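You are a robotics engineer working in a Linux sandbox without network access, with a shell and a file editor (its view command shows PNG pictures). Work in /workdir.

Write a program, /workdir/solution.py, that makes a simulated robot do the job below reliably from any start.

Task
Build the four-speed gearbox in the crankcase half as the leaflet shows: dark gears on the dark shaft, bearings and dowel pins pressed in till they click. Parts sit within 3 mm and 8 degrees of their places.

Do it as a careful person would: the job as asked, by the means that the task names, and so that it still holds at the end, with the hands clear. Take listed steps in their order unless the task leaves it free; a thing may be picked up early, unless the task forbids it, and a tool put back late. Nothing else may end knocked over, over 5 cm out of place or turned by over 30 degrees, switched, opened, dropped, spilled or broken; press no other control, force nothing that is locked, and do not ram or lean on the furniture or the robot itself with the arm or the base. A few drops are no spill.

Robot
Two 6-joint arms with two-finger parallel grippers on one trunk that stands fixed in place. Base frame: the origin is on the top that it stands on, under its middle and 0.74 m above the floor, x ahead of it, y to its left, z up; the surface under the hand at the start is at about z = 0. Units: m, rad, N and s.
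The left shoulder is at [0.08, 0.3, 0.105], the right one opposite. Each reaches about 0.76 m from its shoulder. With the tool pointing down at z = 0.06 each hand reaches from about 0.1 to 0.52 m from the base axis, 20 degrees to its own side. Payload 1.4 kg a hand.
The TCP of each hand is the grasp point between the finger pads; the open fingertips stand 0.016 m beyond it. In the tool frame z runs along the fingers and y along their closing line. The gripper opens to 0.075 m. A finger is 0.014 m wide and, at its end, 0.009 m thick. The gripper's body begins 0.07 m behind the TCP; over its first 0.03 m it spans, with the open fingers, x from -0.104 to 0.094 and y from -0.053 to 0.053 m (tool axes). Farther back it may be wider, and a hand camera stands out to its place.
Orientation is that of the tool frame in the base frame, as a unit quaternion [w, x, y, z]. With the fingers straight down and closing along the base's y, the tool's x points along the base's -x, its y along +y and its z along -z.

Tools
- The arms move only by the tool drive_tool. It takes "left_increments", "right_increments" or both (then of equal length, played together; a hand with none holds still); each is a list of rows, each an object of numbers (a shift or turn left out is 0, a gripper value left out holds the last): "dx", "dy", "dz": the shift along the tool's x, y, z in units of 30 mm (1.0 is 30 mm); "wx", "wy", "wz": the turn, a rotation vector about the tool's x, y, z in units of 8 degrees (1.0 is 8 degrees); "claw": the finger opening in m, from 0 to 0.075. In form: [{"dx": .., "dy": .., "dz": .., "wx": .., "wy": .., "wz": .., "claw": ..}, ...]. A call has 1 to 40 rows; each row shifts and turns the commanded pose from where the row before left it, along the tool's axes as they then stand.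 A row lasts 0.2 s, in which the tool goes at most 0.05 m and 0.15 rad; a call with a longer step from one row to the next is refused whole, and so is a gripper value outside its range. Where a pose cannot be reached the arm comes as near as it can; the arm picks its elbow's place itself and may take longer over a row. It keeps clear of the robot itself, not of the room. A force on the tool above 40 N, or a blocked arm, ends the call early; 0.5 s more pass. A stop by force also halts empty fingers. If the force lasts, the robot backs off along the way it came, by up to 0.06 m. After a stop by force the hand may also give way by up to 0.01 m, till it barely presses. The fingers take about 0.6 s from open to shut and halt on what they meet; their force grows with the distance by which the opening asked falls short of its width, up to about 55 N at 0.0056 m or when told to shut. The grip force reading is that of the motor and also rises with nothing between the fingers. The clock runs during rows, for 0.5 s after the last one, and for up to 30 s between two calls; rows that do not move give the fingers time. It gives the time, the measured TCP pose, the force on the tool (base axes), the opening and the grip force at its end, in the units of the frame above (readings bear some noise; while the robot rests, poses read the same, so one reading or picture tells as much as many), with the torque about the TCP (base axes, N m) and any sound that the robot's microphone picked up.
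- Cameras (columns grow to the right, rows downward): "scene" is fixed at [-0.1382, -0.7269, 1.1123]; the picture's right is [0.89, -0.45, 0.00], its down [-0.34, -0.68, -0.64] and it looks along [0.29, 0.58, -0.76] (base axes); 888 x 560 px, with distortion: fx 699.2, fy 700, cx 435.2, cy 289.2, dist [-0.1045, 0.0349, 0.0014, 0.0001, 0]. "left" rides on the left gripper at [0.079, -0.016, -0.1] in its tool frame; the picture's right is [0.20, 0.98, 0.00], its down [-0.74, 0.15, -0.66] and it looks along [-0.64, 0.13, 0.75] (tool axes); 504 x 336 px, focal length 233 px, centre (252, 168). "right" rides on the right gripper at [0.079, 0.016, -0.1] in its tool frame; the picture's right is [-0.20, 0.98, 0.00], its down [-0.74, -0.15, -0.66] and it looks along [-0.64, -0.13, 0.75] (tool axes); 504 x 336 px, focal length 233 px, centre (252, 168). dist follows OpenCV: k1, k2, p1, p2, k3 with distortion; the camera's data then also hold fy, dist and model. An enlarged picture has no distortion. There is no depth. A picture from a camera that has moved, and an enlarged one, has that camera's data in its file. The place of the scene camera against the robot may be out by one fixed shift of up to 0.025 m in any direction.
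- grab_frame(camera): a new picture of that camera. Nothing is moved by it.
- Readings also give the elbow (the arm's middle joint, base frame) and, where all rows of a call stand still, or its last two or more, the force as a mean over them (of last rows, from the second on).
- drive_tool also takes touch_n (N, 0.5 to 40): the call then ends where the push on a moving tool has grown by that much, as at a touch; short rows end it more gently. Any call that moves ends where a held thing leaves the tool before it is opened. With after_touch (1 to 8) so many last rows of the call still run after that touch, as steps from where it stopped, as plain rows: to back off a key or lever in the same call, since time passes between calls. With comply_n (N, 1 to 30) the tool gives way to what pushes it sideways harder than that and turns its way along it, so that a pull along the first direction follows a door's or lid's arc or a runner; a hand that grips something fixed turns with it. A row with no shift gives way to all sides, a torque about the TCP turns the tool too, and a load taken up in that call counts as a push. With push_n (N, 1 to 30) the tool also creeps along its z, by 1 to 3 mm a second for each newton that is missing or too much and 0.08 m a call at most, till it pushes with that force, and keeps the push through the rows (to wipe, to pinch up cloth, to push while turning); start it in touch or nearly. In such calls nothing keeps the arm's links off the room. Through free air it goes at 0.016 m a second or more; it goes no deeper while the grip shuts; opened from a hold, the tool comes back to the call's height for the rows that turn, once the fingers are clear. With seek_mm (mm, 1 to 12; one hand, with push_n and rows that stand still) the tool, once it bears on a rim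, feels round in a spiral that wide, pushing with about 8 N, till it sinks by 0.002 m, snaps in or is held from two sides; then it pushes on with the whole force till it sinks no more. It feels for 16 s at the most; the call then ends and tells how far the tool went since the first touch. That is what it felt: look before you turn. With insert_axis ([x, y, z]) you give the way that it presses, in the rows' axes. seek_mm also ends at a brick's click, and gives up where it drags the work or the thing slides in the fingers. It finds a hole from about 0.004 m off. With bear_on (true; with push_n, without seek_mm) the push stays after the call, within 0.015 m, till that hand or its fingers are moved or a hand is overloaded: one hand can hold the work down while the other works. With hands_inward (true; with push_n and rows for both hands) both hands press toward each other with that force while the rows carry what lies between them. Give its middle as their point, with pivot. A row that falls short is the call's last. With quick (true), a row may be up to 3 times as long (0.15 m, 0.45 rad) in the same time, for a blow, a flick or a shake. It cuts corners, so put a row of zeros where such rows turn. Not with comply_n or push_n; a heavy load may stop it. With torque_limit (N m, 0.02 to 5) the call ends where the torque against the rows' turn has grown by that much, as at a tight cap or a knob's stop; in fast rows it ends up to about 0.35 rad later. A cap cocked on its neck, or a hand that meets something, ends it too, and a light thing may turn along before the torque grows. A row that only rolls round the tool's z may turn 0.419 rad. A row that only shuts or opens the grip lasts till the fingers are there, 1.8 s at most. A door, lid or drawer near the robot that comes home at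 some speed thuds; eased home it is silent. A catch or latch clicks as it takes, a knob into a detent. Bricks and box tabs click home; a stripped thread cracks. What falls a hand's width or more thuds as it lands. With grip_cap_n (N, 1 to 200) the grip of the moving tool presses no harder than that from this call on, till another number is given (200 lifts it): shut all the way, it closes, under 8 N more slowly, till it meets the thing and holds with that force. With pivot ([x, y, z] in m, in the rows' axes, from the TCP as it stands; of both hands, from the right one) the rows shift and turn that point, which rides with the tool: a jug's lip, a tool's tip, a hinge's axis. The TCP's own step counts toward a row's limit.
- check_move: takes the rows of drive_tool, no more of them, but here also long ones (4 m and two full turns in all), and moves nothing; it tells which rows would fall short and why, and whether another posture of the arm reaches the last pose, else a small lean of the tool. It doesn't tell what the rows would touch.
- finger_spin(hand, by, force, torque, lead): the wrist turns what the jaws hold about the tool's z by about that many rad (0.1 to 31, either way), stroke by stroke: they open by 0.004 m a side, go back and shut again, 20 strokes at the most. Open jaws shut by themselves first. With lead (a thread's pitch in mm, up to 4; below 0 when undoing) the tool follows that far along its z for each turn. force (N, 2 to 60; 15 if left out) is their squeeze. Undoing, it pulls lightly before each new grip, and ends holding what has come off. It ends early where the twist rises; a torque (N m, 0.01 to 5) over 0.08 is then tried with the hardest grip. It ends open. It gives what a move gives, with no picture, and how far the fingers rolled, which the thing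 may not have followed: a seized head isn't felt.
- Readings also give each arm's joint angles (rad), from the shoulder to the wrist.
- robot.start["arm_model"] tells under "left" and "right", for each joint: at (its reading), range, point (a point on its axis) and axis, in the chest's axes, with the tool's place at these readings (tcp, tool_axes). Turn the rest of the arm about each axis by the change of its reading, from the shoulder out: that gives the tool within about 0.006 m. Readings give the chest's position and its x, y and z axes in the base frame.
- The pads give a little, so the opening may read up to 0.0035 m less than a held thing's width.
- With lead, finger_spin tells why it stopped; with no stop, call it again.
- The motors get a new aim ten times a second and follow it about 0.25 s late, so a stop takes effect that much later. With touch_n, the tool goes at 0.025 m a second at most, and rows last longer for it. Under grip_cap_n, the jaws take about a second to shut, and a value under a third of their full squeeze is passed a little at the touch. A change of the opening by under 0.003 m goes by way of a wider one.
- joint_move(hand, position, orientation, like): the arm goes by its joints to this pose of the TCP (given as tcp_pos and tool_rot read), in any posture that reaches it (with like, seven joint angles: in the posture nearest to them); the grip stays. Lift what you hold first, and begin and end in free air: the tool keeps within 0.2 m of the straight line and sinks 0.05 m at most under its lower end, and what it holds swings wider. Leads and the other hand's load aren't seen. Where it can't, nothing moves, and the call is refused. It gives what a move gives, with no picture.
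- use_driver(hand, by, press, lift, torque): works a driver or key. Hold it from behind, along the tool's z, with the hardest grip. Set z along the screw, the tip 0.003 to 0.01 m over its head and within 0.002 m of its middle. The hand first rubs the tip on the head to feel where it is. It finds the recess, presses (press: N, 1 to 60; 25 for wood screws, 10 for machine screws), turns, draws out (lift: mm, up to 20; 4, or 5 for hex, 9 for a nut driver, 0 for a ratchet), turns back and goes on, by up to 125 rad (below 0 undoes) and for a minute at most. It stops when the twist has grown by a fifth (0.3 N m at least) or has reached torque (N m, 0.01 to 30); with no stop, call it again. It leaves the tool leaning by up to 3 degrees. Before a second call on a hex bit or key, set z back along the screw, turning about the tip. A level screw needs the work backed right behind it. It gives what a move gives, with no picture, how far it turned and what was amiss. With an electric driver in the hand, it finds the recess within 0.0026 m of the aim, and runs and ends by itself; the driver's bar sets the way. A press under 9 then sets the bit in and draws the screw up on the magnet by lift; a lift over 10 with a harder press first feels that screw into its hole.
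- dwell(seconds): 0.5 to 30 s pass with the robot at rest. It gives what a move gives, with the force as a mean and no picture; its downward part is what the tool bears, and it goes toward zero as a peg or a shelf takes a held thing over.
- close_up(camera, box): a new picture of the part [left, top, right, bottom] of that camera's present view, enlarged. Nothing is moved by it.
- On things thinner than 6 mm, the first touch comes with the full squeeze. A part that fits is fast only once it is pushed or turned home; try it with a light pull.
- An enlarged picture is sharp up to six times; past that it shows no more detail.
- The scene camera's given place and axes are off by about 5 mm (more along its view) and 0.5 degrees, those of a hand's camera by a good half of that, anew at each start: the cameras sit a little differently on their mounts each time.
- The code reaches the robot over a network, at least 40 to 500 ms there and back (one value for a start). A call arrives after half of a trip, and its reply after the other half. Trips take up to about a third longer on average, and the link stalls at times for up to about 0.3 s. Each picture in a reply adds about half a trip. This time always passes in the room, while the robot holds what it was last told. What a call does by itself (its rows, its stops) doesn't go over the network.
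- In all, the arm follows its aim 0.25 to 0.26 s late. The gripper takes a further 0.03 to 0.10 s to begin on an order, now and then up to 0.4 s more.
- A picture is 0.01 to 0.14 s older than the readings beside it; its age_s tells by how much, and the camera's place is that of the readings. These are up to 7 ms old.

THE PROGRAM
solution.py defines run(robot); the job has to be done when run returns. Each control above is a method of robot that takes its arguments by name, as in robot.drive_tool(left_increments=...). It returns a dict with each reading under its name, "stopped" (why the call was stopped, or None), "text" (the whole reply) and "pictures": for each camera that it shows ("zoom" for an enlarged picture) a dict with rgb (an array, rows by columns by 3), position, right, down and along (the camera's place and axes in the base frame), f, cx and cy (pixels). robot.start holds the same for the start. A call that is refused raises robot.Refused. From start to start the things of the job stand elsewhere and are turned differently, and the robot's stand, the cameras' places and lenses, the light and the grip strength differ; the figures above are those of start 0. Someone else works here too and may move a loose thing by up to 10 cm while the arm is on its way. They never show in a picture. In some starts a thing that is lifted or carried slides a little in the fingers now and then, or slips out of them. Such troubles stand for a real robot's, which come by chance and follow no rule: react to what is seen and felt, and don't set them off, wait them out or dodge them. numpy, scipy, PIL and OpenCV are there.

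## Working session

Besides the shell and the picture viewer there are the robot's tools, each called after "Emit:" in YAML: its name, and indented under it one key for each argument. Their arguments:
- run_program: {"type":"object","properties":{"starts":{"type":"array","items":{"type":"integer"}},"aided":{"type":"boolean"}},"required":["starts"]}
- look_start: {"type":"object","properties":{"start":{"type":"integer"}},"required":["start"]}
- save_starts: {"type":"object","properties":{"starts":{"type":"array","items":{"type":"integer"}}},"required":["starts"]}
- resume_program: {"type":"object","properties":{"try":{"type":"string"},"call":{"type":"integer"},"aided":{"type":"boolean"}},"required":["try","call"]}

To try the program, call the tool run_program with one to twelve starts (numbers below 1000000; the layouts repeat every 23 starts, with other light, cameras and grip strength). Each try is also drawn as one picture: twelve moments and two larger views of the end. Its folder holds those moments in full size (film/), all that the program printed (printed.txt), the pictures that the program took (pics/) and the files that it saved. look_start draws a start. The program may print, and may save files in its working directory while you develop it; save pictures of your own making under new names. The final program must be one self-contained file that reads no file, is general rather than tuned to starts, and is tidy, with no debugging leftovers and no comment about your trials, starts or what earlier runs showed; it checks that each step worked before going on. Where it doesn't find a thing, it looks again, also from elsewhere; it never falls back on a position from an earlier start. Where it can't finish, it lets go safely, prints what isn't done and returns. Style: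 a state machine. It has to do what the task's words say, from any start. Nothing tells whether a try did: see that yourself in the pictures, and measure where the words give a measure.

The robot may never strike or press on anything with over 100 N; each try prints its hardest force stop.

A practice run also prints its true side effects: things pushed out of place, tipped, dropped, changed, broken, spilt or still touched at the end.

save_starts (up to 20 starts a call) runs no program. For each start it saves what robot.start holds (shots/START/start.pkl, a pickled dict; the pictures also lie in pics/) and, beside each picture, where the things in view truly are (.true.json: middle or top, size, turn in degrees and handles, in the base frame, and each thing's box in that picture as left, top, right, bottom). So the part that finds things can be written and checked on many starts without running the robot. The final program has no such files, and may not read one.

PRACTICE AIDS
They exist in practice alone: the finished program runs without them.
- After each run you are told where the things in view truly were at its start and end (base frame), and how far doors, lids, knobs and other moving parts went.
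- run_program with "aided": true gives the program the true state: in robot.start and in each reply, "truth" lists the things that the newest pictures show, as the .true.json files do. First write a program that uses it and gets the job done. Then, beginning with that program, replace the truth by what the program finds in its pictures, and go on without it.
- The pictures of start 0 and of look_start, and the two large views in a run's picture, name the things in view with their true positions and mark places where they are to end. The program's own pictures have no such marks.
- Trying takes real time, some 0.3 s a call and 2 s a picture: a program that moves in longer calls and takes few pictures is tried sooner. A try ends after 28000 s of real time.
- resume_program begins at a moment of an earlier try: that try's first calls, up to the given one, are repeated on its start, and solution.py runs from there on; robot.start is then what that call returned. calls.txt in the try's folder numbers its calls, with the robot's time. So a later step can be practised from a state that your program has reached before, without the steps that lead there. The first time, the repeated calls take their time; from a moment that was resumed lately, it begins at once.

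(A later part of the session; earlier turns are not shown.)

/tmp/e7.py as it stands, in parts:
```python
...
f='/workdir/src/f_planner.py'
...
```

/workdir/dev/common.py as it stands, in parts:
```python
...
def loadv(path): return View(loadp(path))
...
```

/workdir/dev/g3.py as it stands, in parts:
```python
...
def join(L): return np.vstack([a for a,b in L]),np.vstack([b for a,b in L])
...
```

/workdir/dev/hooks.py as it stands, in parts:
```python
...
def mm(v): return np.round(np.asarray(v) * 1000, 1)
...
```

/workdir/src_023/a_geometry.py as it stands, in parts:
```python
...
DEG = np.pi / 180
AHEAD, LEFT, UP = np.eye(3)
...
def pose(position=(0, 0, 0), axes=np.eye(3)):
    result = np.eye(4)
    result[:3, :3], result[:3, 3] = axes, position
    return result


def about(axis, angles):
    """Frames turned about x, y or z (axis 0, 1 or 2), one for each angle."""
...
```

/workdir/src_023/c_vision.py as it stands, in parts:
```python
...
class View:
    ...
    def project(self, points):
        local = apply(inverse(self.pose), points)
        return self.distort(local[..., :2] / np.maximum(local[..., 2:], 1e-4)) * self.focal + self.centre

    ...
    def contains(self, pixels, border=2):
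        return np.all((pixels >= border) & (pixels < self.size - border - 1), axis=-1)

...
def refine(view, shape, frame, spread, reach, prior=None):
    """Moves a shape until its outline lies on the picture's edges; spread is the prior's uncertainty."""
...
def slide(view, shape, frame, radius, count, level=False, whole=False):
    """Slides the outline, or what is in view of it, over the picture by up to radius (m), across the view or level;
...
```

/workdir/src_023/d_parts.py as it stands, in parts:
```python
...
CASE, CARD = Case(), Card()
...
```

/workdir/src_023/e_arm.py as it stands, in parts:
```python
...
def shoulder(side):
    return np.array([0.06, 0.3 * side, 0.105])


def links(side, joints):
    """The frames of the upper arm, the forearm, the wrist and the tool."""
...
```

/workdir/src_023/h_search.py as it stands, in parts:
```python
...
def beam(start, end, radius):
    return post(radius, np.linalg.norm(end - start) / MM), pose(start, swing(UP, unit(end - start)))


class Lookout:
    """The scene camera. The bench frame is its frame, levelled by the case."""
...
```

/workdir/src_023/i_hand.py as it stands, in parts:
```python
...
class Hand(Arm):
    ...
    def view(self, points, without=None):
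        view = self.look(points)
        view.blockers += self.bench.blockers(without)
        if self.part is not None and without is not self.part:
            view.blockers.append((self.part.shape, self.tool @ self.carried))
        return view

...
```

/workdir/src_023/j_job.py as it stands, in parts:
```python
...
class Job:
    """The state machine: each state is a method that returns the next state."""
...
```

```bash
cd /workdir && cat src/c_vision.py && cat src/i_hand.py
```

```text
# ---------------------------------------------------------------- fitting shapes to pictures

class View:
    """A picture, its lens, the pose of its camera and what hides things from it."""
    DIRECTIONS = 12

    def __init__(self, picture):
        left, _, right = np.linalg.svd(np.array([picture[key] for key in ("right", "down", "along")], float).T)
        self.pose = pose(picture["position"], left @ right)
        self.focal = np.array([picture["f"], picture.get("fy", picture["f"])], float)
        self.centre = np.array([picture["cx"], picture["cy"]]) - 0.5
        self.distortion = picture.get("dist")
        self.rgb = np.asarray(picture["rgb"], np.float32)
        self.size = np.array(self.rgb.shape[1::-1])
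        self.blockers = []
        self.cache = {}

    @property
    def eye(self):
        return self.pose[:3, 3]

    def distort(self, plane):
        if self.distortion is None:
            return plane
        k1, k2, p1, p2, k3 = self.distortion
        x, y = np.clip(plane[..., 0], -1.3, 1.3), np.clip(plane[..., 1], -1.3, 1.3)
        r2 = x * x + y * y
        gain = 1 + r2 * (k1 + r2 * (k2 + r2 * k3))
        return np.stack([x * gain + 2 * p1 * x * y + p2 * (r2 + 2 * x * x),
                         y * gain + p1 * (r2 + 2 * y * y) + 2 * p2 * x * y], -1)

    def project(self, points):
        local = apply(inverse(self.pose), points)
        return self.distort(local[..., :2] / np.maximum(local[..., 2:], 1e-4)) * self.focal + self.centre

    def on_plane(self, pixels, height):
        """Where the rays through these pixels meet a level plane."""
        wanted = (np.asarray(pixels, float) - self.centre) / self.focal
        plane = wanted
        for _ in range(6):
            plane = plane + wanted - self.distort(plane)
        rays = np.concatenate([plane, np.ones_like(plane[..., :1])], -1) @ self.pose[:3, :3].T
        return self.eye + rays * (height - self.eye[2]) / np.minimum(rays[..., 2:], -1e-3)

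    def scale(self, point):
        """Pixels to a metre at this point."""
        return self.focal[0] / max((point - self.eye) @ self.pose[:3, 2], 0.02)

    def contains(self, pixels, border=2):
        return np.all((pixels >= border) & (pixels < self.size - border - 1), axis=-1)

    def sees(self, points):
        clear = self.contains(self.project(points))
        for shape, frame in self.blockers:
            back = inverse(frame)
            clear &= ~shape.hides(apply(back, points), apply(back, self.eye), 0.7 * MM)
        return clear

    def gradients(self, shrink=1):
        """Colour gradients along x and y and the local brightness, as seven channels."""
        if ("gradients", shrink) not in self.cache:
            image = self.rgb
            if shrink > 1:
                image = cv2.resize(image, None, fx=1 / shrink, fy=1 / shrink, interpolation=cv2.INTER_AREA)
            image = cv2.GaussianBlur(image, (0, 0), 0.8)
            grey = image.mean(2, keepdims=True)
            image = grey + 2 * (image - grey)
            level = cv2.GaussianBlur(grey, (0, 0), 2.5) + 40
            self.cache["gradients", shrink] = (cv2.Sobel(image, -1, 1, 0, scale=1 / 8),
                                               cv2.Sobel(image, -1, 0, 1, scale=1 / 8), level)
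        return self.cache["gradients", shrink]

    def edge_maps(self, shrink):
        """For each direction, how surely an edge with that normal runs by each pixel."""
        if ("maps", shrink) not in self.cache:
            gx, gy, level = self.gradients(shrink)
            xx, xy, yy = (gx * gx).mean(2), (gx * gy).mean(2), (gy * gy).mean(2)
            size = np.sqrt(xx + yy)
            normal = 0.5 * np.arctan2(2 * xy, xx - yy)
            strength = edge_strength(size / level) * np.clip(size / (cv2.dilate(size, np.ones((3, 3))) + 1e-6), 0, 1) ** 3
            maps = []
            for k in range(self.DIRECTIONS):
                match = strength * np.maximum(np.cos(2 * (normal - k * np.pi / self.DIRECTIONS)), 0) ** 3
                maps.append(cv2.GaussianBlur(cv2.dilate(match.astype(np.float32), np.ones((2, 2))), (0, 0), 0.6))
            self.cache["maps", shrink] = np.array(maps)
        return self.cache["maps", shrink]

    def tinted(self, points, tint):
        """For rows of points, how far the colour at each lies within a tint's ranges."""
        if tint not in self.cache:
            red, green, blue = np.moveaxis(np.log(cv2.GaussianBlur(self.rgb, (0, 0), 0.7) + 12), -1, 0)
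            a, b = red - green, blue - green
            self.cache[tint] = ((a > tint[0]) & (a < tint[1]) & (b > tint[2]) & (b < tint[3])).astype(np.float32)
        return sample(self.cache[tint], self.project(points))


def edge_strength(contrast):
    return contrast ** 2 / (contrast ** 2 + 0.018 ** 2)


def sample(image, pixels):
    pixels = pixels.astype(np.float32)
    return cv2.remap(image, pixels[..., 0], pixels[..., 1], cv2.INTER_LINEAR, borderMode=cv2.BORDER_REPLICATE)


def visible_edges(view, shape, frame):
    """The points and directions of the shape's edges that the view shows, in the shape's frame."""
    points, tangents = shape.edges(apply(inverse(frame), view.eye))
    keep = view.sees(apply(frame, points))
    return points[keep], tangents[keep]


def image_edges(view, frame, points, tangents):
    pixels = view.project(apply(frame, points))
    along = unit(view.project(apply(frame, points + 0.1 * MM * tangents)) - pixels)
    return pixels, np.stack([-along[:, 1], along[:, 0]], 1)


def nearest_edges(view, pixels, normals, reach):
    """Across each outline point, the offset to the likeliest edge and that edge's strength."""
    gx, gy, level = view.gradients()
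    steps = np.arange(-np.ceil(2 * reach) - 2, np.ceil(2 * reach) + 3)
    line = pixels[:, None] + steps[None, :, None] * normals[:, None]
    gx, gy, nx, ny = sample(gx, line), sample(gy, line), normals[:, 0, None, None], normals[:, 1, None, None]
    across = np.sqrt(((gx * nx + gy * ny) ** 2).mean(2))
    along = np.sqrt(((gy * nx - gx * ny) ** 2).mean(2))
    before, middle, after = across[:, :-2], across[:, 1:-1], across[:, 2:]
    contrast = middle / sample(level, line)[:, 1:-1]
    strength = edge_strength(contrast) * (middle ** 2 / (middle ** 2 + along[:, 1:-1] ** 2 + 1e-9)) ** 3
    strength *= (middle >= before) & (middle > after)
    offset = steps[1:-1] + np.clip(0.5 * (before - after) / np.minimum(before + after - 2 * middle, -1e-6), -0.5, 0.5)
    best = np.argmax(strength * contrast ** 0.3 * np.exp(-0.5 * (offset / reach) ** 2), axis=1)
    rows = np.arange(len(pixels))
    return offset[rows, best], strength[rows, best]


@dataclass
class Fit:
    """A shape's pose, the share of its visible outline found there, how well the pose is fixed, and the share found
    of the edges that run in the least supported direction."""
    frame: np.ndarray
    quality: float = 0.0
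    count: int = 0
    information: np.ndarray = None
    weakest: float = 0.0


def refine(view, shape, frame, spread, reach, prior=None):
    """Moves a shape until its outline lies on the picture's edges; spread is the prior's uncertainty."""
    prior = frame if prior is None else prior
    stiffness = np.diag(1 / np.asarray(spread, float) ** 2)
    result = Fit(frame)
    for number, width in enumerate(np.r_[np.geomspace(max(reach, 1.2), 1.2, 6), 1.2, 1.2]):
        if number % 3 == 0:
            points, tangents = visible_edges(view, shape, frame)
            if len(points) < 8:
                return result
        pixels, normals = image_edges(view, frame, points, tangents)
        offset, strength = nearest_edges(view, pixels, normals, width)
        strength = strength * view.contains(pixels)
        shifted = view.project(apply(frame, points + 1e-5 * np.eye(3)[:, None]))
        shift = ((shifted - pixels) * normals).sum(-1).T / 1e-5
        slope = np.hstack([shift, np.cross(points, shift)])
        step, pull = np.zeros(6), stiffness @ twist_between(frame, prior)
        for _ in range(3):
            weight = strength / (1 + ((offset - slope @ step) / width) ** 2) ** 2 / width ** 2
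            information = slope.T @ (weight[:, None] * slope) * min(1.0, 80 / len(offset))
            push = slope.T @ (weight * offset) * min(1.0, 80 / len(offset))
            step = np.linalg.solve(information + stiffness, push + pull)
        frame = nudged(frame, step)
        found = strength * np.exp(-0.5 * ((offset - slope @ step) / 1.2) ** 2)
        shares = np.linalg.solve(normals.T @ normals + np.eye(2), normals.T @ (found[:, None] * normals))
        result = Fit(frame, float(found.mean()), len(offset), information, float(np.linalg.eigvals(shares).real.min()))
    return result


def slide(view, shape, frame, radius, count, level=False, whole=False):
    """Slides the outline, or what is in view of it, over the picture by up to radius (m), across the view or level;
    gives the best scores and their frames. In a whole outline, rare directions count for more than common ones."""
    points, tangents = shape.edges(apply(inverse(frame), view.eye)) if whole else visible_edges(view, shape, frame)
    if len(points) < 12:
        return []
    middle = apply(frame, shape.middle)
    scale = view.scale(middle)
    shrink = int(np.clip(round(scale * shape.grain), 1, 4))
    every = max(1, len(points) // 150)
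    pixels, normals = image_edges(view, frame, points[::every], tangents[::every])
    maps = view.edge_maps(shrink)
    span = int(np.ceil(radius * scale / shrink))
    bins = np.rint(np.arctan2(normals[:, 1], normals[:, 0]) / np.pi * view.DIRECTIONS).astype(int) % view.DIRECTIONS
    weights = np.maximum(np.bincount(bins, minlength=view.DIRECTIONS), 1) ** (-0.6 if whole else 0.0)
    totals = np.zeros((view.DIRECTIONS, 2 * span + 1, 2 * span + 1), np.float32)
    for (x, y), k in zip(((pixels + 0.5) / shrink + 0.5).astype(int).tolist(), bins.tolist()):
        x0, y0 = max(x - span, 0), max(y - span, 0)
        patch = maps[k, y0:max(y + span + 1, 0), x0:max(x + span + 1, 0)]
        x0, y0 = x0 - x + span, y0 - y + span
        totals[k, y0:y0 + patch.shape[0], x0:x0 + patch.shape[1]] += patch
    total = np.tensordot(weights / weights[bins].sum(), totals, 1)
    rows, columns = np.nonzero(total >= cv2.dilate(total, np.ones((5, 5))))
    hits = []
    for index in np.argsort(-total[rows, columns])[:count]:
        shift = np.array([columns[index] - span, rows[index] - span]) * shrink
        move = view.on_plane(view.project(middle) + shift, middle[2]) - middle if level \
            else view.pose[:3, :2] @ shift / scale
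        hits.append((total[rows[index], columns[index]], pose(move) @ frame))
    return hits


def variants(view, shape, frame, angle, share):
    """The frame, also tipped toward the camera and spun by an angle, and nearer or farther by a share."""
    middle, steps = apply(frame, shape.middle), (0, -1, 1)
    return [pose(middle + (middle - view.eye) * share * far, rotation(view.pose[:3, 0] * angle * tip))
            @ pose(-middle) @ frame @ about(2, angle * spin) for far in steps for tip in steps for spin in steps]


def locate(view, shape, frame, spread, radius, tries=3, level=False, starts=None):
    """Finds a shape within radius (m) of a frame or of other starts, whichever way its teeth stand."""
    spins = np.arange(4) * np.pi / 2 / shape.teeth if shape.teeth else [0.0]
    hits = [hit for start in starts or [frame] for spin in spins
            for hit in slide(view, shape, start @ about(2, spin), radius, tries, level)]
    hits.sort(key=lambda hit: -hit[0])
    reach = 2.0 * np.clip(round(view.scale(apply(frame, shape.middle)) * shape.grain), 1, 4)
    fits = [refine(view, shape, start, spread, reach, frame @ about(2, twist_between(frame, start)[5]))
            for _, start in hits[:tries]]
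    best = max(fits, key=lambda fit: fit.quality, default=Fit(frame))
    if best.quality > 0.35 and not level:
        prior = frame @ about(2, twist_between(frame, best.frame)[5])
        best = max(best, refine(view, shape, best.frame, spread, 1.5 * reach, prior), key=lambda fit: fit.quality)
    return best
# ---------------------------------------------------------------- a hand at work

class Unseen(Interrupted):
    """A thing is not seen where it should be."""


class Hand(Arm):
    """An arm that knows the bench: it finds its way there, measures things with its camera and may hold a part."""
    CASE_SPREAD = [0.02, 0.02, 0.02, 4 * DEG, 4 * DEG, 6 * DEG]
    SPAN = 0.12

    def __init__(self, robot, name, bench):
        self.bench, self.barred = bench, []
        self.part = self.carried = None
        super().__init__(robot, name)

    @property
    def hold(self):
        return squared(self.carried, LEFT)

    @property
    def holding(self):
        return self.part is not None and self.opening > 4 * MM

    def send(self, rows):
        super().send(rows)
        if self.part is not None and not self.holding:
            raise Interrupted("the part has slipped out")

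    def take(self, part):
        self.part, self.carried, self.load = part, inverse(self.tool) @ part.frame, part.kind.weight
        part.propped = False

    def part_with(self):
        """Counts the part as no longer held, and gives it with the pose that it had in the fingers."""
        part, part.frame = self.part, self.tool @ self.carried
        self.part, self.carried, self.load = None, None, 0.0
        return part

    def let_go(self, rise):
        """Opens the fingers a little and lifts them off what they held."""
        self.ease()
        self.grip(self.opening + 2 * RELEASE_PLAY + 2 * MM)
        self.rise(rise)

    def rise(self, way, opening=None):
        """Takes the fingertips straight up."""
        stations = [self.joints, *ascent(self, self.tool, apply(self.tool, TIP * UP)[2] + way, TIP * UP)]
        if np.isnan(stations).any():
            raise Interrupted("out of reach")
        self.follow(paced(self, np.array(stations), np.full(len(stations), 5 * MM)), opening)

    def balls(self, opening=None):
        """Balls that cover the hand, also with its fingers at another opening, and what it holds."""
        balls = [hand_balls(self.side, width) for width in (self.opening, opening) if width is not None]
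        return np.vstack(balls if self.part is None else [*balls, part_balls(self.part.shape, self.carried)])

    def travel(self, joints, opening=None):
        """Goes to a posture. A part is carried low if all tall things are known; fingers move only in the clear."""
        pivot, balls = TIP * UP if self.part is None else self.carried[:3, 3], self.balls(opening)
        path = route(self, self.bench, joints, balls, pivot, self.part is not None and self.bench.charted)
        if opening is not None and abs(opening - self.opening) > 2 * MM:
            first = np.argmax(np.minimum(clearance(self.bench, self.calibration.tool([self.joints, *path]), balls), 0.012))
            if first:
                self.follow(path[:first + 1])
                path = path[first - 1:] if first == len(path) else path[first:]
        self.follow(path, opening, rest=2)

    def overlook(self, point, turn=0.0):
        """Goes where the camera overlooks the bench round a point."""
        near_case = np.linalg.norm((point - self.bench.case[:3, 3])[:2]) < 0.25
        self.travel(vantage(self, point, 0.18 if near_case else 0.15, turn), WIDEST)

    def view(self, points, without=None):
        view = self.look(points)
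        view.blockers += self.bench.blockers(without)
        if self.part is not None and without is not self.part:
            view.blockers.append((self.part.shape, self.tool @ self.carried))
        return view

    def could_see(self, part):
        """Whether nothing on the bench should hide much of a part from the camera."""
        self.lens.pose, self.lens.blockers = self.tool @ self.mount, self.bench.blockers(part)
        outline, _ = part.shape.edges(apply(inverse(part.frame), self.lens.eye))
        return self.lens.sees(apply(part.frame, outline)).mean() > 0.65

    def sight_case(self, radius=0.012):
        """Corrects the calibration by a look at the case; tells whether it was seen."""
        case = self.bench.case
        view = self.view(box(case @ pose(CASE.middle), 0.08 + radius, 0))
        view.blockers = [blocker for blocker in view.blockers if blocker[0] is not CASE]
        fit = locate(view, CASE, case, self.CASE_SPREAD, radius)
        if fit.quality < 0.7:
            wider = locate(view, CASE, case, self.CASE_SPREAD, 1.5 * radius, 6,
                           starts=variants(view, CASE, case, 4 * DEG, 0.05))
            fit = max(fit, wider, key=lambda fit: fit.quality)
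        if fit.quality < 0.56 or fit.count < 100:
            return False
        self.learn(view, fit, case, [0.2 * MM] * 3 + [0.1 * DEG] * 3)
        return True

    def sight_loose(self, part, first):
        """Looks at a part on the bench and corrects its place and the calibration; gives the view if it is seen."""
        radius, spread = (0.025, [6 * MM] * 3 + [2 * DEG] * 2) if first else (7 * MM, [1.5 * MM] * 3 + [0.7 * DEG] * 2)
        if part.propped:
            self.sight_case()
        view = self.view(box(part.frame, part.shape.radius + radius, part.shape.height), part)
        starts = slewed(part, np.arange(-6, 7, 2) * DEG) if first and not part.standing else None
        if first and part.propped:
            starts, spread = variants(view, part.shape, part.frame, 6 * DEG, 0.04), FREE_SPREAD[:5]
        fit = locate(view, part.shape, part.frame, [*spread, 1], radius, starts=starts)
        if fit.quality < (0.5 if not part.kind.slight else 0.45 if first else 0.33) or fit.count < 25:
            return None
        if part.kind.slight and not part.propped:
            seen, resting = apply(np.array([fit.frame, part.resting(fit.frame)]), part.kind.grip * UP)
            fit.frame = pose(view.on_plane(view.project(seen), resting[2]) - seen) @ fit.frame
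        elif not part.propped:
            expected = part.resting(fit.frame)
            unmoved = first and part.standing and np.linalg.norm((expected - part.frame)[:2, 3]) < 0.015
            sway = 10 if not part.standing else 2 * DEG if part.in_holder else 0.4 * DEG
            expected[:2, 3] = part.frame[:2, 3]
            self.learn(view, fit, expected, [3 * MM if unmoved else 1] * 2 + [0.5 * MM, sway, sway, 10])
        part.frame, part.evidence = part.resting(fit.frame), outline_evidence(part, fit)
        return view

    def sight_held(self, points=()):
        """Measures how the part sits in the fingers, in which it may have slid; gives the view."""
        part = self.part
        view = self.view([*box(self.tool @ self.carried, part.shape.radius + 8 * MM, part.shape.height), *points], part)
        frame = self.tool @ self.carried
        fit = locate(view, part.shape, frame, [3 * MM] * 3 + [4 * DEG] * 2 + [1], 8 * MM)
        if fit.quality < 0.62:
            swung = self.tool @ pose(TIP * UP) @ about(1, np.arange(-24, 25, 6) * DEG) @ pose(-TIP * UP) @ self.carried
            wider = locate(view, part.shape, frame, [8 * MM] * 3 + [12 * DEG] * 2 + [1], 15 * MM, 5, starts=list(swung))
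            fit = wider if wider.quality > fit.quality + 0.08 else fit
        if fit.quality < 0.48 or fit.count < 25:
            raise Unseen("the part in the fingers")
        if part.kind.slight and lean(inverse(frame) @ fit.frame) < 8 * DEG:
            fit.frame = pose(likeliest_shift(view, *apply(np.array([frame, fit.frame]), part.shape.middle))) @ frame
        self.carried = inverse(self.tool) @ fit.frame
        view.blockers.append((part.shape, fit.frame))
        return view

    def sight_built(self, part, reach):
        """The pose of a part in the case, which may lean or sit up to reach above its place; None if it is not seen."""
        view = self.view(box(part.frame, part.shape.radius + 0.012, part.shape.height + reach), part)
        starts, long = list(raised(part.frame, np.arange(0, reach + MM, 8 * MM))), part.shape.height > 0.05
        if long:
            starts += [part.frame @ about(2, yaw) @ about(0, tip) @ about(2, -yaw)
                       for tip in (3 * DEG, 6 * DEG) for yaw in np.arange(8) * np.pi / 4]
        fit = locate(view, part.shape, part.frame, [2 * MM, 2 * MM, 6 * MM + reach / 4, 4 * DEG, 4 * DEG, 1], 7 * MM, 4,
                     starts=starts)
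        if fit.quality < 0.45 or fit.count < 25 or fit.frame[2, 3] < part.frame[2, 3] - (6 if long else 3.5) * MM:
            return None
        seated = long and fit.frame[2, 3] < part.frame[2, 3] + 3 * MM and measure_lean(view, part, fit.frame)
        return part.frame if seated else fit.frame


def likeliest_shift(view, expected, seen):
    """How a held part has moved that lies somewhere on the line of sight to seen: hardly at all, or straight up or down."""
    shifts = seen - expected + np.outer(np.arange(-15, 15, 0.1) * MM, unit(seen - view.eye))
    misses = (shifts / (0.7 * MM)) ** 2
    return shifts[np.argmin(misses[:, :2].sum(1) + np.minimum(misses[:, 2], 4 + misses[:, 2] / 30))]


def measure_lean(view, part, guess):
    """Measures how a tall part leans whose foot sits in the case; tells whether it could."""
    blockers = view.blockers
    view.blockers = [blocker for blocker in blockers if blocker[1] is not part.frame]
    foot, top = part.frame[:3, 3], part.shape.height * UP

    def pinned(frame):
        return pose(foot, swing(frame[:3, 2], unit(apply(frame, top) - foot)) @ frame[:3, :3])
    spread = [0.3 * MM, 0.3 * MM, 0.7 * MM, 3 * DEG, 3 * DEG, 1]
    fits = [refine(view, part.shape, pinned(frame), spread, 4, upright(pinned(frame)))
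            for _, frame in slide(view, part.shape, pinned(guess), 6 * MM, 3)]
    view.blockers = blockers
    fit = max(fits, key=lambda fit: fit.quality, default=Fit(part.frame))
    measured = fit.quality > 0.5 and fit.count >= 25
    if measured:
        part.frame = pinned(fit.frame)
    return measured
```

```bash
cd /workdir && cat dev/v6.py && cat dev/st.py && cat dev/hooks.py | head -120
```

```text
from st import *
import os
runs=[r for r in sorted(os.listdir('/workdir/runs')) if r>'014' and os.path.exists(f'/workdir/runs/{r}/calls.txt')]
for r in runs[int(sys.argv[1])::2]:
    files=sorted((f[:-4] for f in glob.glob(f'/workdir/runs/{r}/pics/*.png') if not f.split('/')[-1].startswith('000')),key=lambda f:int(f.split('/')[-1].split('_')[0]))
    if len(files)<2 or not files[0].endswith('scene') or not files[1].endswith('zoom'): print(r,'skip');continue
    whole=loadv(f'/workdir/runs/{r}/pics/000_scene');view=loadv(files[0]);view.pose=whole.pose
    anchors = [pose([x, y, 0]) @ about(2, yaw * DEG) for x in (0.28, 0.44) for y in np.arange(-0.56, 0.5, 0.16) for yaw in range(-24, 25, 6)]
    anchors = [frame for frame in anchors if view.contains(view.project(frame[:3, 3]))]
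    hits = sorted((hit for frame in anchors for hit in slide(view, CASE, frame, 0.09, 2, level=True)), key=lambda hit: -hit[0])
    fits = [refine(view, CASE, frame, Lookout.CASE_SPREAD, 2) for _, frame in hits[:10]]
    best = max(fits, key=lambda fit: (fit.quality - 0.45) * fit.count);frame=best.frame
    zoom=loadv(files[1]);zoom.pose=whole.pose
    fit=refine(zoom,CASE,frame,Lookout.CASE_SPREAD,6)
    f2=locate(zoom,CASE,frame,Lookout.CASE_SPREAD,0.006,6,starts=variants(zoom,CASE,frame,2*DEG,0.02))
    f3=refine(zoom,CASE,f2.frame,Lookout.CASE_SPREAD,3)
    print(r,f'coarse {best.quality:.2f} old {fit.quality:.2f} {mm(fit.frame[:3,3])} new {f2.quality:.2f} d',mm((f2.frame-fit.frame)[:3,3]),f'again {f3.quality:.2f}',mm((f3.frame-f2.frame)[:3,3]),np.degrees(f2.frame[:2,2]).round(1),flush=True)
from common import *
def load_state(run,n,start=None):
    st=int(run.split('start')[1])%23 if start is None else start
    class R: start=pickle.load(open(f'/workdir/shots/{st if st<12 else 0}/start.pkl','rb'))
    job=Job(R());d=pickle.load(open(f'/workdir/runs/{run}/state{n:02d}.pkl','rb'))
    for a,s in zip(job.hands,d['arms']):
        c=a.calibration;c.values,c.covariance,c.learnt_at,a.mount=s['values'],s['covariance'],s['learnt_at'],s['mount']
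    b=job.bench;b.case,b.card,b.holder=d['case'],d['card'],d['holder'];b.loose=[Part(*p) for p in d['loose']];b.built=[Part(*p) for p in d['built']]
    job.steps=job.steps[n:];job.lookout.whole.pose=d['scene'];return job

def pic_of(run,call):
    calls=[l.split() for l in open(f'/workdir/runs/{run}/calls.txt') if l.strip()]
    shots=[int(c[0]) for c in calls if c[-1] in('close_up','grab_frame')]
    files=sorted((f[:-4] for f in glob.glob(f'/workdir/runs/{run}/pics/*.png') if not f.split('/')[-1].startswith('000')),key=lambda f:int(f.split('/')[-1].split('_')[0]))
    return files[shots.index(call)]
def hand_view(job,run,call,arm,opening=None):
    """the view of that call, in the bench frame by the state's calibration"""
    v=loadv(pic_of(run,call));a=next(x for x in job.hands if x.name==arm);job.hand=a
    d=pickle.load(open(f'/workdir/runs/{run}/state00.pkl','rb'))['arms'][job.hands.index(a)]
    a.joints=solve(a.side,v.pose@inverse(d['stated']));v.pose=a.tool@a.mount
    if opening is not None: a.opening=opening;v.blockers=[(Fingers(opening),a.tool)]
    return v
def arm_at(run,call):
    return [r[1] for r in pickle.load(open(f'/workdir/runs/{run}/rec.pkl','rb')) if r[0]<=call][-1]
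def state_after(run,call):
    ns=[(int(f[-6:-4]),pickle.load(open(f,'rb'))['call']) for f in sorted(glob.glob(f'/workdir/runs/{run}/state*.pkl'))]
    return next((n for n,c in ns if c>=call),ns[-1][0])


# ======== development hooks
import os, time, pickle, traceback, json
np.set_printoptions(precision=1, suppress=True, linewidth=200)
_log = open("log.txt", "w")
_now = {"t": 0.0, "pic": 0, "truth": None, "depth": 0, "job": None, "call": 0, "seen": {}}
os.makedirs("ov", exist_ok=True)
def L(*a):
    print(f"{_now['call']:4d} {_now['t']:6.1f}", *a, file=_log, flush=True)
def mm(v): return np.round(np.asarray(v) * 1000, 1)
def dg(v): return np.round(np.degrees(v), 1)
TRUE={'shaft bearing':'bearing','dark main shaft':'main shaft','bright counter shaft':'counter shaft','kick starter shaft':'kick shaft','white-ringed bright gear':'white bright gear',
'red-ringed bright gear':'red bright gear','red-ringed dark gear':'red dark gear','yellow-ringed bright gear':'yellow bright gear','yellow-ringed dark gear':'yellow dark gear',
'blue-ringed bright gear':'blue bright gear','blue-ringed dark gear':'blue dark gear'}
class Spy:
    def __init__(s, r):
        s.r = r; s.start = r.start; s.Refused = r.Refused; s.cmd = {h: s.P(r.start, h) for h in ("left", "right")}; s.rec = []
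    def P(s, rep, h):
        w, x, y, z = rep[h + "_tool_rot"]; return pose(rep[h + "_tcp_pos"], Rotation.from_quat([x, y, z, w]).as_matrix())
    def __getattr__(s, name):
        def call(**k):
            try: rep = getattr(s.r, name)(**k)
            except s.r.Refused as e:
                L("REFUSED", name, e); raise
            _now["call"] += 1
            if "time_s" in rep: _now["t"] = rep["time_s"]
            if rep.get("truth"):
                _now["truth"] = rep["truth"]
                for n_ in {TRUE.get(t["name"], t["name"]) for t in rep["truth"]}: _now["seen"][n_] = [t for t in rep["truth"] if TRUE.get(t["name"], t["name"]) == n_]
            _now["text"] = rep.get("text")
            if name == "joint_move": x = k["orientation"]; s.cmd[k["hand"]] = pose(k["position"], Rotation.from_quat(x[1:] + x[:1]).as_matrix())
            if name not in ("grab_frame", "close_up", "check_move", "joint_move"):
                h = "left" if "left_increments" in k or k.get("hand") == "left" else "right"
                for r_ in k.get(h + "_increments", []): s.cmd[h] = nudged(s.cmd[h], (np.array([r_.get(a, 0) for a in ("dx", "dy", "dz", "wx", "wy", "wz")]) * np.repeat([.03, 8 * DEG], 3)).round(4))
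                s.rec.append((_now["call"], h, s.cmd[h], s.P(rep, h), rep[h + "_wrist_force"], rep[h + "_wrist_torque"], rep["stopped"]))
                opts = {a: b for a, b in k.items() if "increments" not in a}
                extra = {a: b for a, b in rep.items() if not a.startswith(("left", "right", "chest")) and a not in ("text", "pictures", "time_s", "truth", "stopped", "stops so far")}
                if VERBOSE or rep["stopped"] or opts or extra:
                    L("    .", name[:5], h[0], len(k.get(h + "_increments", [])), opts or "", "p", mm(rep[h + "_tcp_pos"]), "F", np.array(rep[h + "_wrist_force"]), "w", mm(rep[h + "_gripper_width"]), rep[h + "_grasp_force"], rep["stopped"] or "", extra or "")
                if opts or rep["stopped"]: L("    TEXT", [l for l in rep["text"].split("\n") if not l.startswith(("left", "right", "chest", "time_s", "truth"))])
            return rep
        return call
def _name(shape):
    return next((n for n, k in KINDS.items() if k.shape is shape), type(shape).__name__)
def overlay(view, shape, frame, label):
    im = np.clip(view.rgb[..., ::-1], 0, 255).astype(np.uint8).copy()
    for u in view.project(apply(frame, visible_edges(view, shape, frame)[0])):
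        if abs(u).max() < 5000: cv2.circle(im, (int(u[0] * 8), int(u[1] * 8)), 6, (255, 0, 255), -1, cv2.LINE_AA, 3)
    cv2.putText(im, label, (3, 28), 0, .45, (0, 255, 255), 1)
    cv2.imwrite(f"ov/{_now['call']:04d}_{_now['pic'] % 10}.jpg", im); _now["pic"] += 1
def _wrapfit(fn, which):
    def w(view, shape, frame, *a, **k):
        _now["depth"] += 1
        try: fit = fn(view, shape, frame, *a, **k)
        finally: _now["depth"] -= 1
        if _now["depth"] == 0:
            v = view[0] if isinstance(view, list) else view
            t = twist_between(frame, fit.frame)
            L("  fit", _name(shape), f"q{fit.quality:.2f} n{fit.count}", "d", mm((fit.frame - frame)[:3, 3]), dg(t[3:]), "at", mm(fit.frame[:3, 3]), "z", dg(fit.frame[:2, 2]))
            overlay(v, shape, fit.frame, f"{_name(shape)} {fit.quality:.2f}")
        return fit
    return w
locate = _wrapfit(locate, 0); refine = _wrapfit(refine, 1)
def _quiet(fn):
    def w(*a, **k):
        _now["depth"] += 1
        try: return fn(*a, **k)
        finally: _now["depth"] -= 1
    return w
_detect = _quiet(detect); Lookout.find_case = _quiet(Lookout.find_case); Lookout.find_card = _quiet(Lookout.find_card)
def detect(look, view, region, bench, names, known, lost, hunted):
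    c = _now["call"]; t = time.time(); r = _detect(look, view, region, bench, names, known, lost, hunted)
    L("  detect", c, len(names), f"{time.time() - t:.0f}s", "; ".join(f"{q.name}{'' if q.standing else ' LYING'}{' PROPPED' * q.propped} {mm(q.place[:2]).round()} {q.evidence:.0f}" for q in r))
    P = lambda parts: [(q.name, q.frame, q.evidence, q.brightness, q.propped) for q in parts]
    pickle.dump((view.pose, region[0, 0], region[-1, -1], names, lost, P(bench.loose), P(bench.built), _now["truth"], _now["job"].hand and _now["job"].hand.tool), open(f"ov/{c:04d}_detect.pkl", "wb"))
    return r
_examine = examine
def examine(view, part):
    top = _now["depth"] == 0; r = _quiet(_examine)(view, part)
    if top: L("  rival", r.name, round(r.evidence), "own", round(_now["job"].plan.part.evidence))
    return r
_reaches = Arm.reaches
def reaches(self, frame):
    r = _reaches(self, frame)
    if not r: L("  REACH", _now["text"])
    return r
Arm.reaches = reaches
_centre = Arm.centre
def centre(self, point, target, height, tolerance, **k):
    c = _now["call"]; r = _centre(self, point, target, height, tolerance, **k); ch, w = self.fine_change(point, target)
    L("  centre", r, _now["call"] - c, mm((w * np.sign(ch))[[3, 4]]), "h", mm(apply(self.tool, point)[2] - target[2] - height)); _now["target"] = target; return r
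Arm.centre = centre
_lower = Arm.lower
def lower(self, point, height, **k):
    _lower(self, point, height, **k); L("  lower", mm(apply(self.tool, point) - _now["target"]), "aim", mm(height - _now["target"][2]), "F", self.force)
Arm.lower = lower
_nudge = Arm.nudge
def nudge(self, change, rows=1, free=True):
    q = self.joints; _nudge(self, change, rows, free)
    if free and VERBOSE: L("    nudge", mm(change[[1, 3, 4]]), "got", mm(self.joints - q), "sag", mm(self.sag), "band", mm(self.band))
Arm.nudge = nudge
_bear = Arm.bear
def bear(self, n): _bear(self, n); L("  bear", n, self.force, mm(self.tool[:3, 3]), self.clicked)
Arm.bear = bear
_line = Arm.line
def line(self, goal, *a, **k):
    _line(self, goal, *a, **k)
    if not k.get("free", True): L("  contact line miss", mm(apply(self.tool, TIP * UP) - apply(goal, TIP * UP)), "F", self.force)
Arm.line = line
_follow = Arm.follow
def follow(self, path, opening=None, rest=1, **k):
    n = 19 - len(_now["job"].steps)
    if rest == 2 and self.part is not None:
        if len(path) > 12: L("  route", len(path), np.round(apply(self.calibration.tool(path), self.carried[:3, 3])[::max(1, len(path) // 12), 2] * 1000).astype(int))
        if DROP.get(n, 0) >= 0.3:
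            _follow(self, path[:int(DROP.pop(n) * len(path))]); L("  TEST DROP", mm(apply(self.tool, self.carried[:3, 3]))); self.grip(self.opening + 0.012); self.grip(0)
    _follow(self, path, opening, rest, **k)
Arm.follow = follow
def truth_near(name, place):
```

```bash
cd /workdir && cat > dev/v7.py <<'EOF'
from st import *
import os
runs=[r for r in sorted(os.listdir('/workdir/runs')) if r>'019' and os.path.exists(f'/workdir/runs/{r}/calls.txt')]
joints=np.array([*Job.OUT_OF_VIEW[0],np.pi/2,0])
for r in runs[int(sys.argv[1])::2]:
    files=sorted((f[:-4] for f in glob.glob(f'/workdir/runs/{r}/pics/*.png') if not f.split('/')[-1].startswith('000')),key=lambda f:int(f.split('/')[-1].split('_')[0]))
    if len(files)<2 or not files[0].endswith('scene'): print(r,'skip');continue
    whole=loadv(f'/workdir/runs/{r}/pics/000_scene');view=loadv(files[0]);view.pose=whole.pose
    view.blockers=[beam(np.zeros(3),UP,30)]
    for side in (1,-1):
        chain=[shoulder(side)*[1,1,0]]+[f[:3,3] for f in links(side,joints)]
        view.blockers+=[beam(a,b,48) for a,b in zip(chain,chain[1:])]
    anchors = [pose([x, y, 0]) @ about(2, yaw * DEG) for x in (0.28, 0.44) for y in np.arange(-0.56, 0.5, 0.16) for yaw in range(-24, 25, 6)]
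    anchors = [frame for frame in anchors if view.contains(view.project(frame[:3, 3]))]
    out=[]
    for w in (False,True):
        hits = sorted((hit for frame in anchors for hit in slide(view, CASE, frame, 0.09, 2, level=True,whole=w)), key=lambda hit: -hit[0])
        fits = [refine(view, CASE, frame, Lookout.CASE_SPREAD, 2) for _, frame in hits[:10]]
        best = max(fits, key=lambda fit: (fit.quality - 0.45) * fit.count)
        good=[i for i,(s,f) in enumerate(hits[:40]) if np.linalg.norm((f-best.frame)[:2,3])<0.02]
        out.append(f'q{best.quality:.2f} n{best.count} {mm(best.frame[:2,3]).round()} rank {good[:3]}')
    print(r,' | '.join(out),flush=True)
EOF
cd dev && (timeout 500 python3 v7.py 0 > /tmp/v7a.txt 2>&1 & timeout 500 python3 v7.py 1 > /tmp/v7b.txt 2>&1; wait); cat /tmp/v7a.txt /tmp/v7b.txt | sort
```

```text
020_start14 q0.74 n976 [ 383. -284.] rank [0, 1, 2] | q0.74 n976 [ 383. -284.] rank [0, 1, 2]
020_start15 q0.75 n985 [ 358. -306.] rank [0, 1, 2] | q0.75 n985 [ 358. -306.] rank [0, 1, 2]
020_start16 q0.70 n877 [ 353. -276.] rank [0, 2, 4] | q0.70 n877 [ 353. -276.] rank [0, 1, 2]
020_start17 q0.74 n1003 [338. 100.] rank [0, 1, 2] | q0.74 n1003 [338. 100.] rank [0, 1, 2]
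020_start18 q0.68 n907 [ 373. -393.] rank [0, 1, 2] | q0.68 n907 [ 373. -393.] rank [0, 1, 2]
020_start19 q0.65 n1003 [364. 128.] rank [0, 1, 2] | q0.65 n1003 [364. 128.] rank [0, 1, 2]
020_start20 q0.76 n1003 [343. 113.] rank [0, 1, 2] | q0.76 n1003 [343. 113.] rank [0, 1, 2]
020_start21 q0.74 n1003 [354. 102.] rank [0, 1, 2] | q0.74 n1003 [354. 102.] rank [0, 1, 2]
020_start22 q0.68 n1003 [355. 106.] rank [0, 1, 2] | q0.68 n1003 [355. 106.] rank [0, 1, 2]
020_start28 q0.74 n1003 [376. 105.] rank [0, 1, 2] | q0.74 n1003 [376. 105.] rank [0, 1, 2]
020_start35 q0.44 n886 [371. 109.] rank [0, 1, 2] | q0.44 n883 [371. 110.] rank [0, 1, 2]
020_start59 q0.68 n915 [ 381. -316.] rank [0, 1, 2] | q0.68 n915 [ 381. -316.] rank [0, 1, 2]
021_start0 skip
021_start5 skip
022_start48 q0.73 n998 [ 381. -300.] rank [0, 1, 2] | q0.73 n998 [ 381. -300.] rank [0, 1, 2]
022_start50 q0.76 n1003 [355. 117.] rank [0, 1, 2] | q0.76 n1003 [355. 117.] rank [0, 1, 2]
022_start51 q0.67 n1003 [359. 109.] rank [0, 1, 2] | q0.67 n1003 [359. 109.] rank [0, 1, 2]
022_start54 q0.71 n921 [ 346. -290.] rank [0, 1, 2] | q0.71 n921 [ 346. -290.] rank [0, 1, 2]
022_start55 q0.74 n1003 [348. 113.] rank [0, 1, 2] | q0.75 n1003 [348. 113.] rank [0, 1, 2]
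022_start57 q0.66 n889 [ 392. -395.] rank [0, 1, 4] | q0.66 n889 [ 392. -395.] rank [0, 1, 2]
022_start58 q0.69 n1003 [366.  82.] rank [0, 1, 2] | q0.69 n1003 [366.  82.] rank [0, 1, 2]
022_start61 q0.72 n994 [ 385. -295.] rank [0, 4, 7] | q0.73 n994 [ 385. -295.] rank [0, 1, 2]
022_start64 q0.65 n922 [ 356. -419.] rank [0, 1, 2] | q0.65 n922 [ 356. -419.] rank [0, 1, 2]
022_start65 q0.72 n933 [369.  85.] rank [0, 1, 2] | q0.72 n933 [369.  85.] rank [0, 1, 2]
022_start68 q0.70 n929 [366. 116.] rank [0, 1, 2] | q0.70 n929 [366. 116.] rank [0, 1, 2]
022_start82 q0.72 n912 [ 386. -284.] rank [0, 1, 2] | q0.72 n912 [ 386. -284.] rank [0, 1, 2]
023_start24 q0.69 n76 [ 419. -434.] rank [1, 8, 9] | q0.72 n909 [335.  92.] rank [0, 1, 2]
023_start26 q0.75 n1000 [ 360. -318.] rank [0, 1, 2] | q0.75 n1000 [ 360. -318.] rank [0, 1, 2]
023_start29 q0.73 n1001 [ 365. -294.] rank [0, 1, 2] | q0.73 n1001 [ 365. -294.] rank [0, 1, 2]
023_start30 q0.73 n901 [ 360. -308.] rank [0, 1, 2] | q0.73 n899 [ 361. -309.] rank [0, 1, 2]
023_start33 q0.60 n999 [ 340. -305.] rank [0, 1, 2] | q0.60 n999 [ 340. -305.] rank [0, 1, 2]
023_start37 q0.77 n1001 [ 353. -308.] rank [0, 5, 7] | q0.78 n1002 [ 353. -308.] rank [0, 1, 2]
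023_start39 q0.72 n931 [ 376. -292.] rank [0, 1, 5] | q0.72 n931 [ 376. -292.] rank [0, 1, 2]
023_start40 q0.73 n1003 [349. 112.] rank [0, 1, 2] | q0.73 n1003 [349. 112.] rank [0, 1, 2]
023_start43 q0.69 n1003 [349.  88.] rank [0, 1, 2] | q0.69 n1003 [349.  88.] rank [0, 1, 2]
023_start44 q0.73 n1003 [335.  98.] rank [0, 1, 2] | q0.73 n1003 [335.  98.] rank [0, 1, 2]
023_start84 q0.74 n957 [ 370. -287.] rank [0, 1, 2] | q0.74 n957 [ 370. -287.] rank [0, 1, 2]
023_start88 q0.65 n1003 [360.  86.] rank [0, 1, 2] | q0.65 n1003 [360.  86.] rank [0, 1, 2]
```

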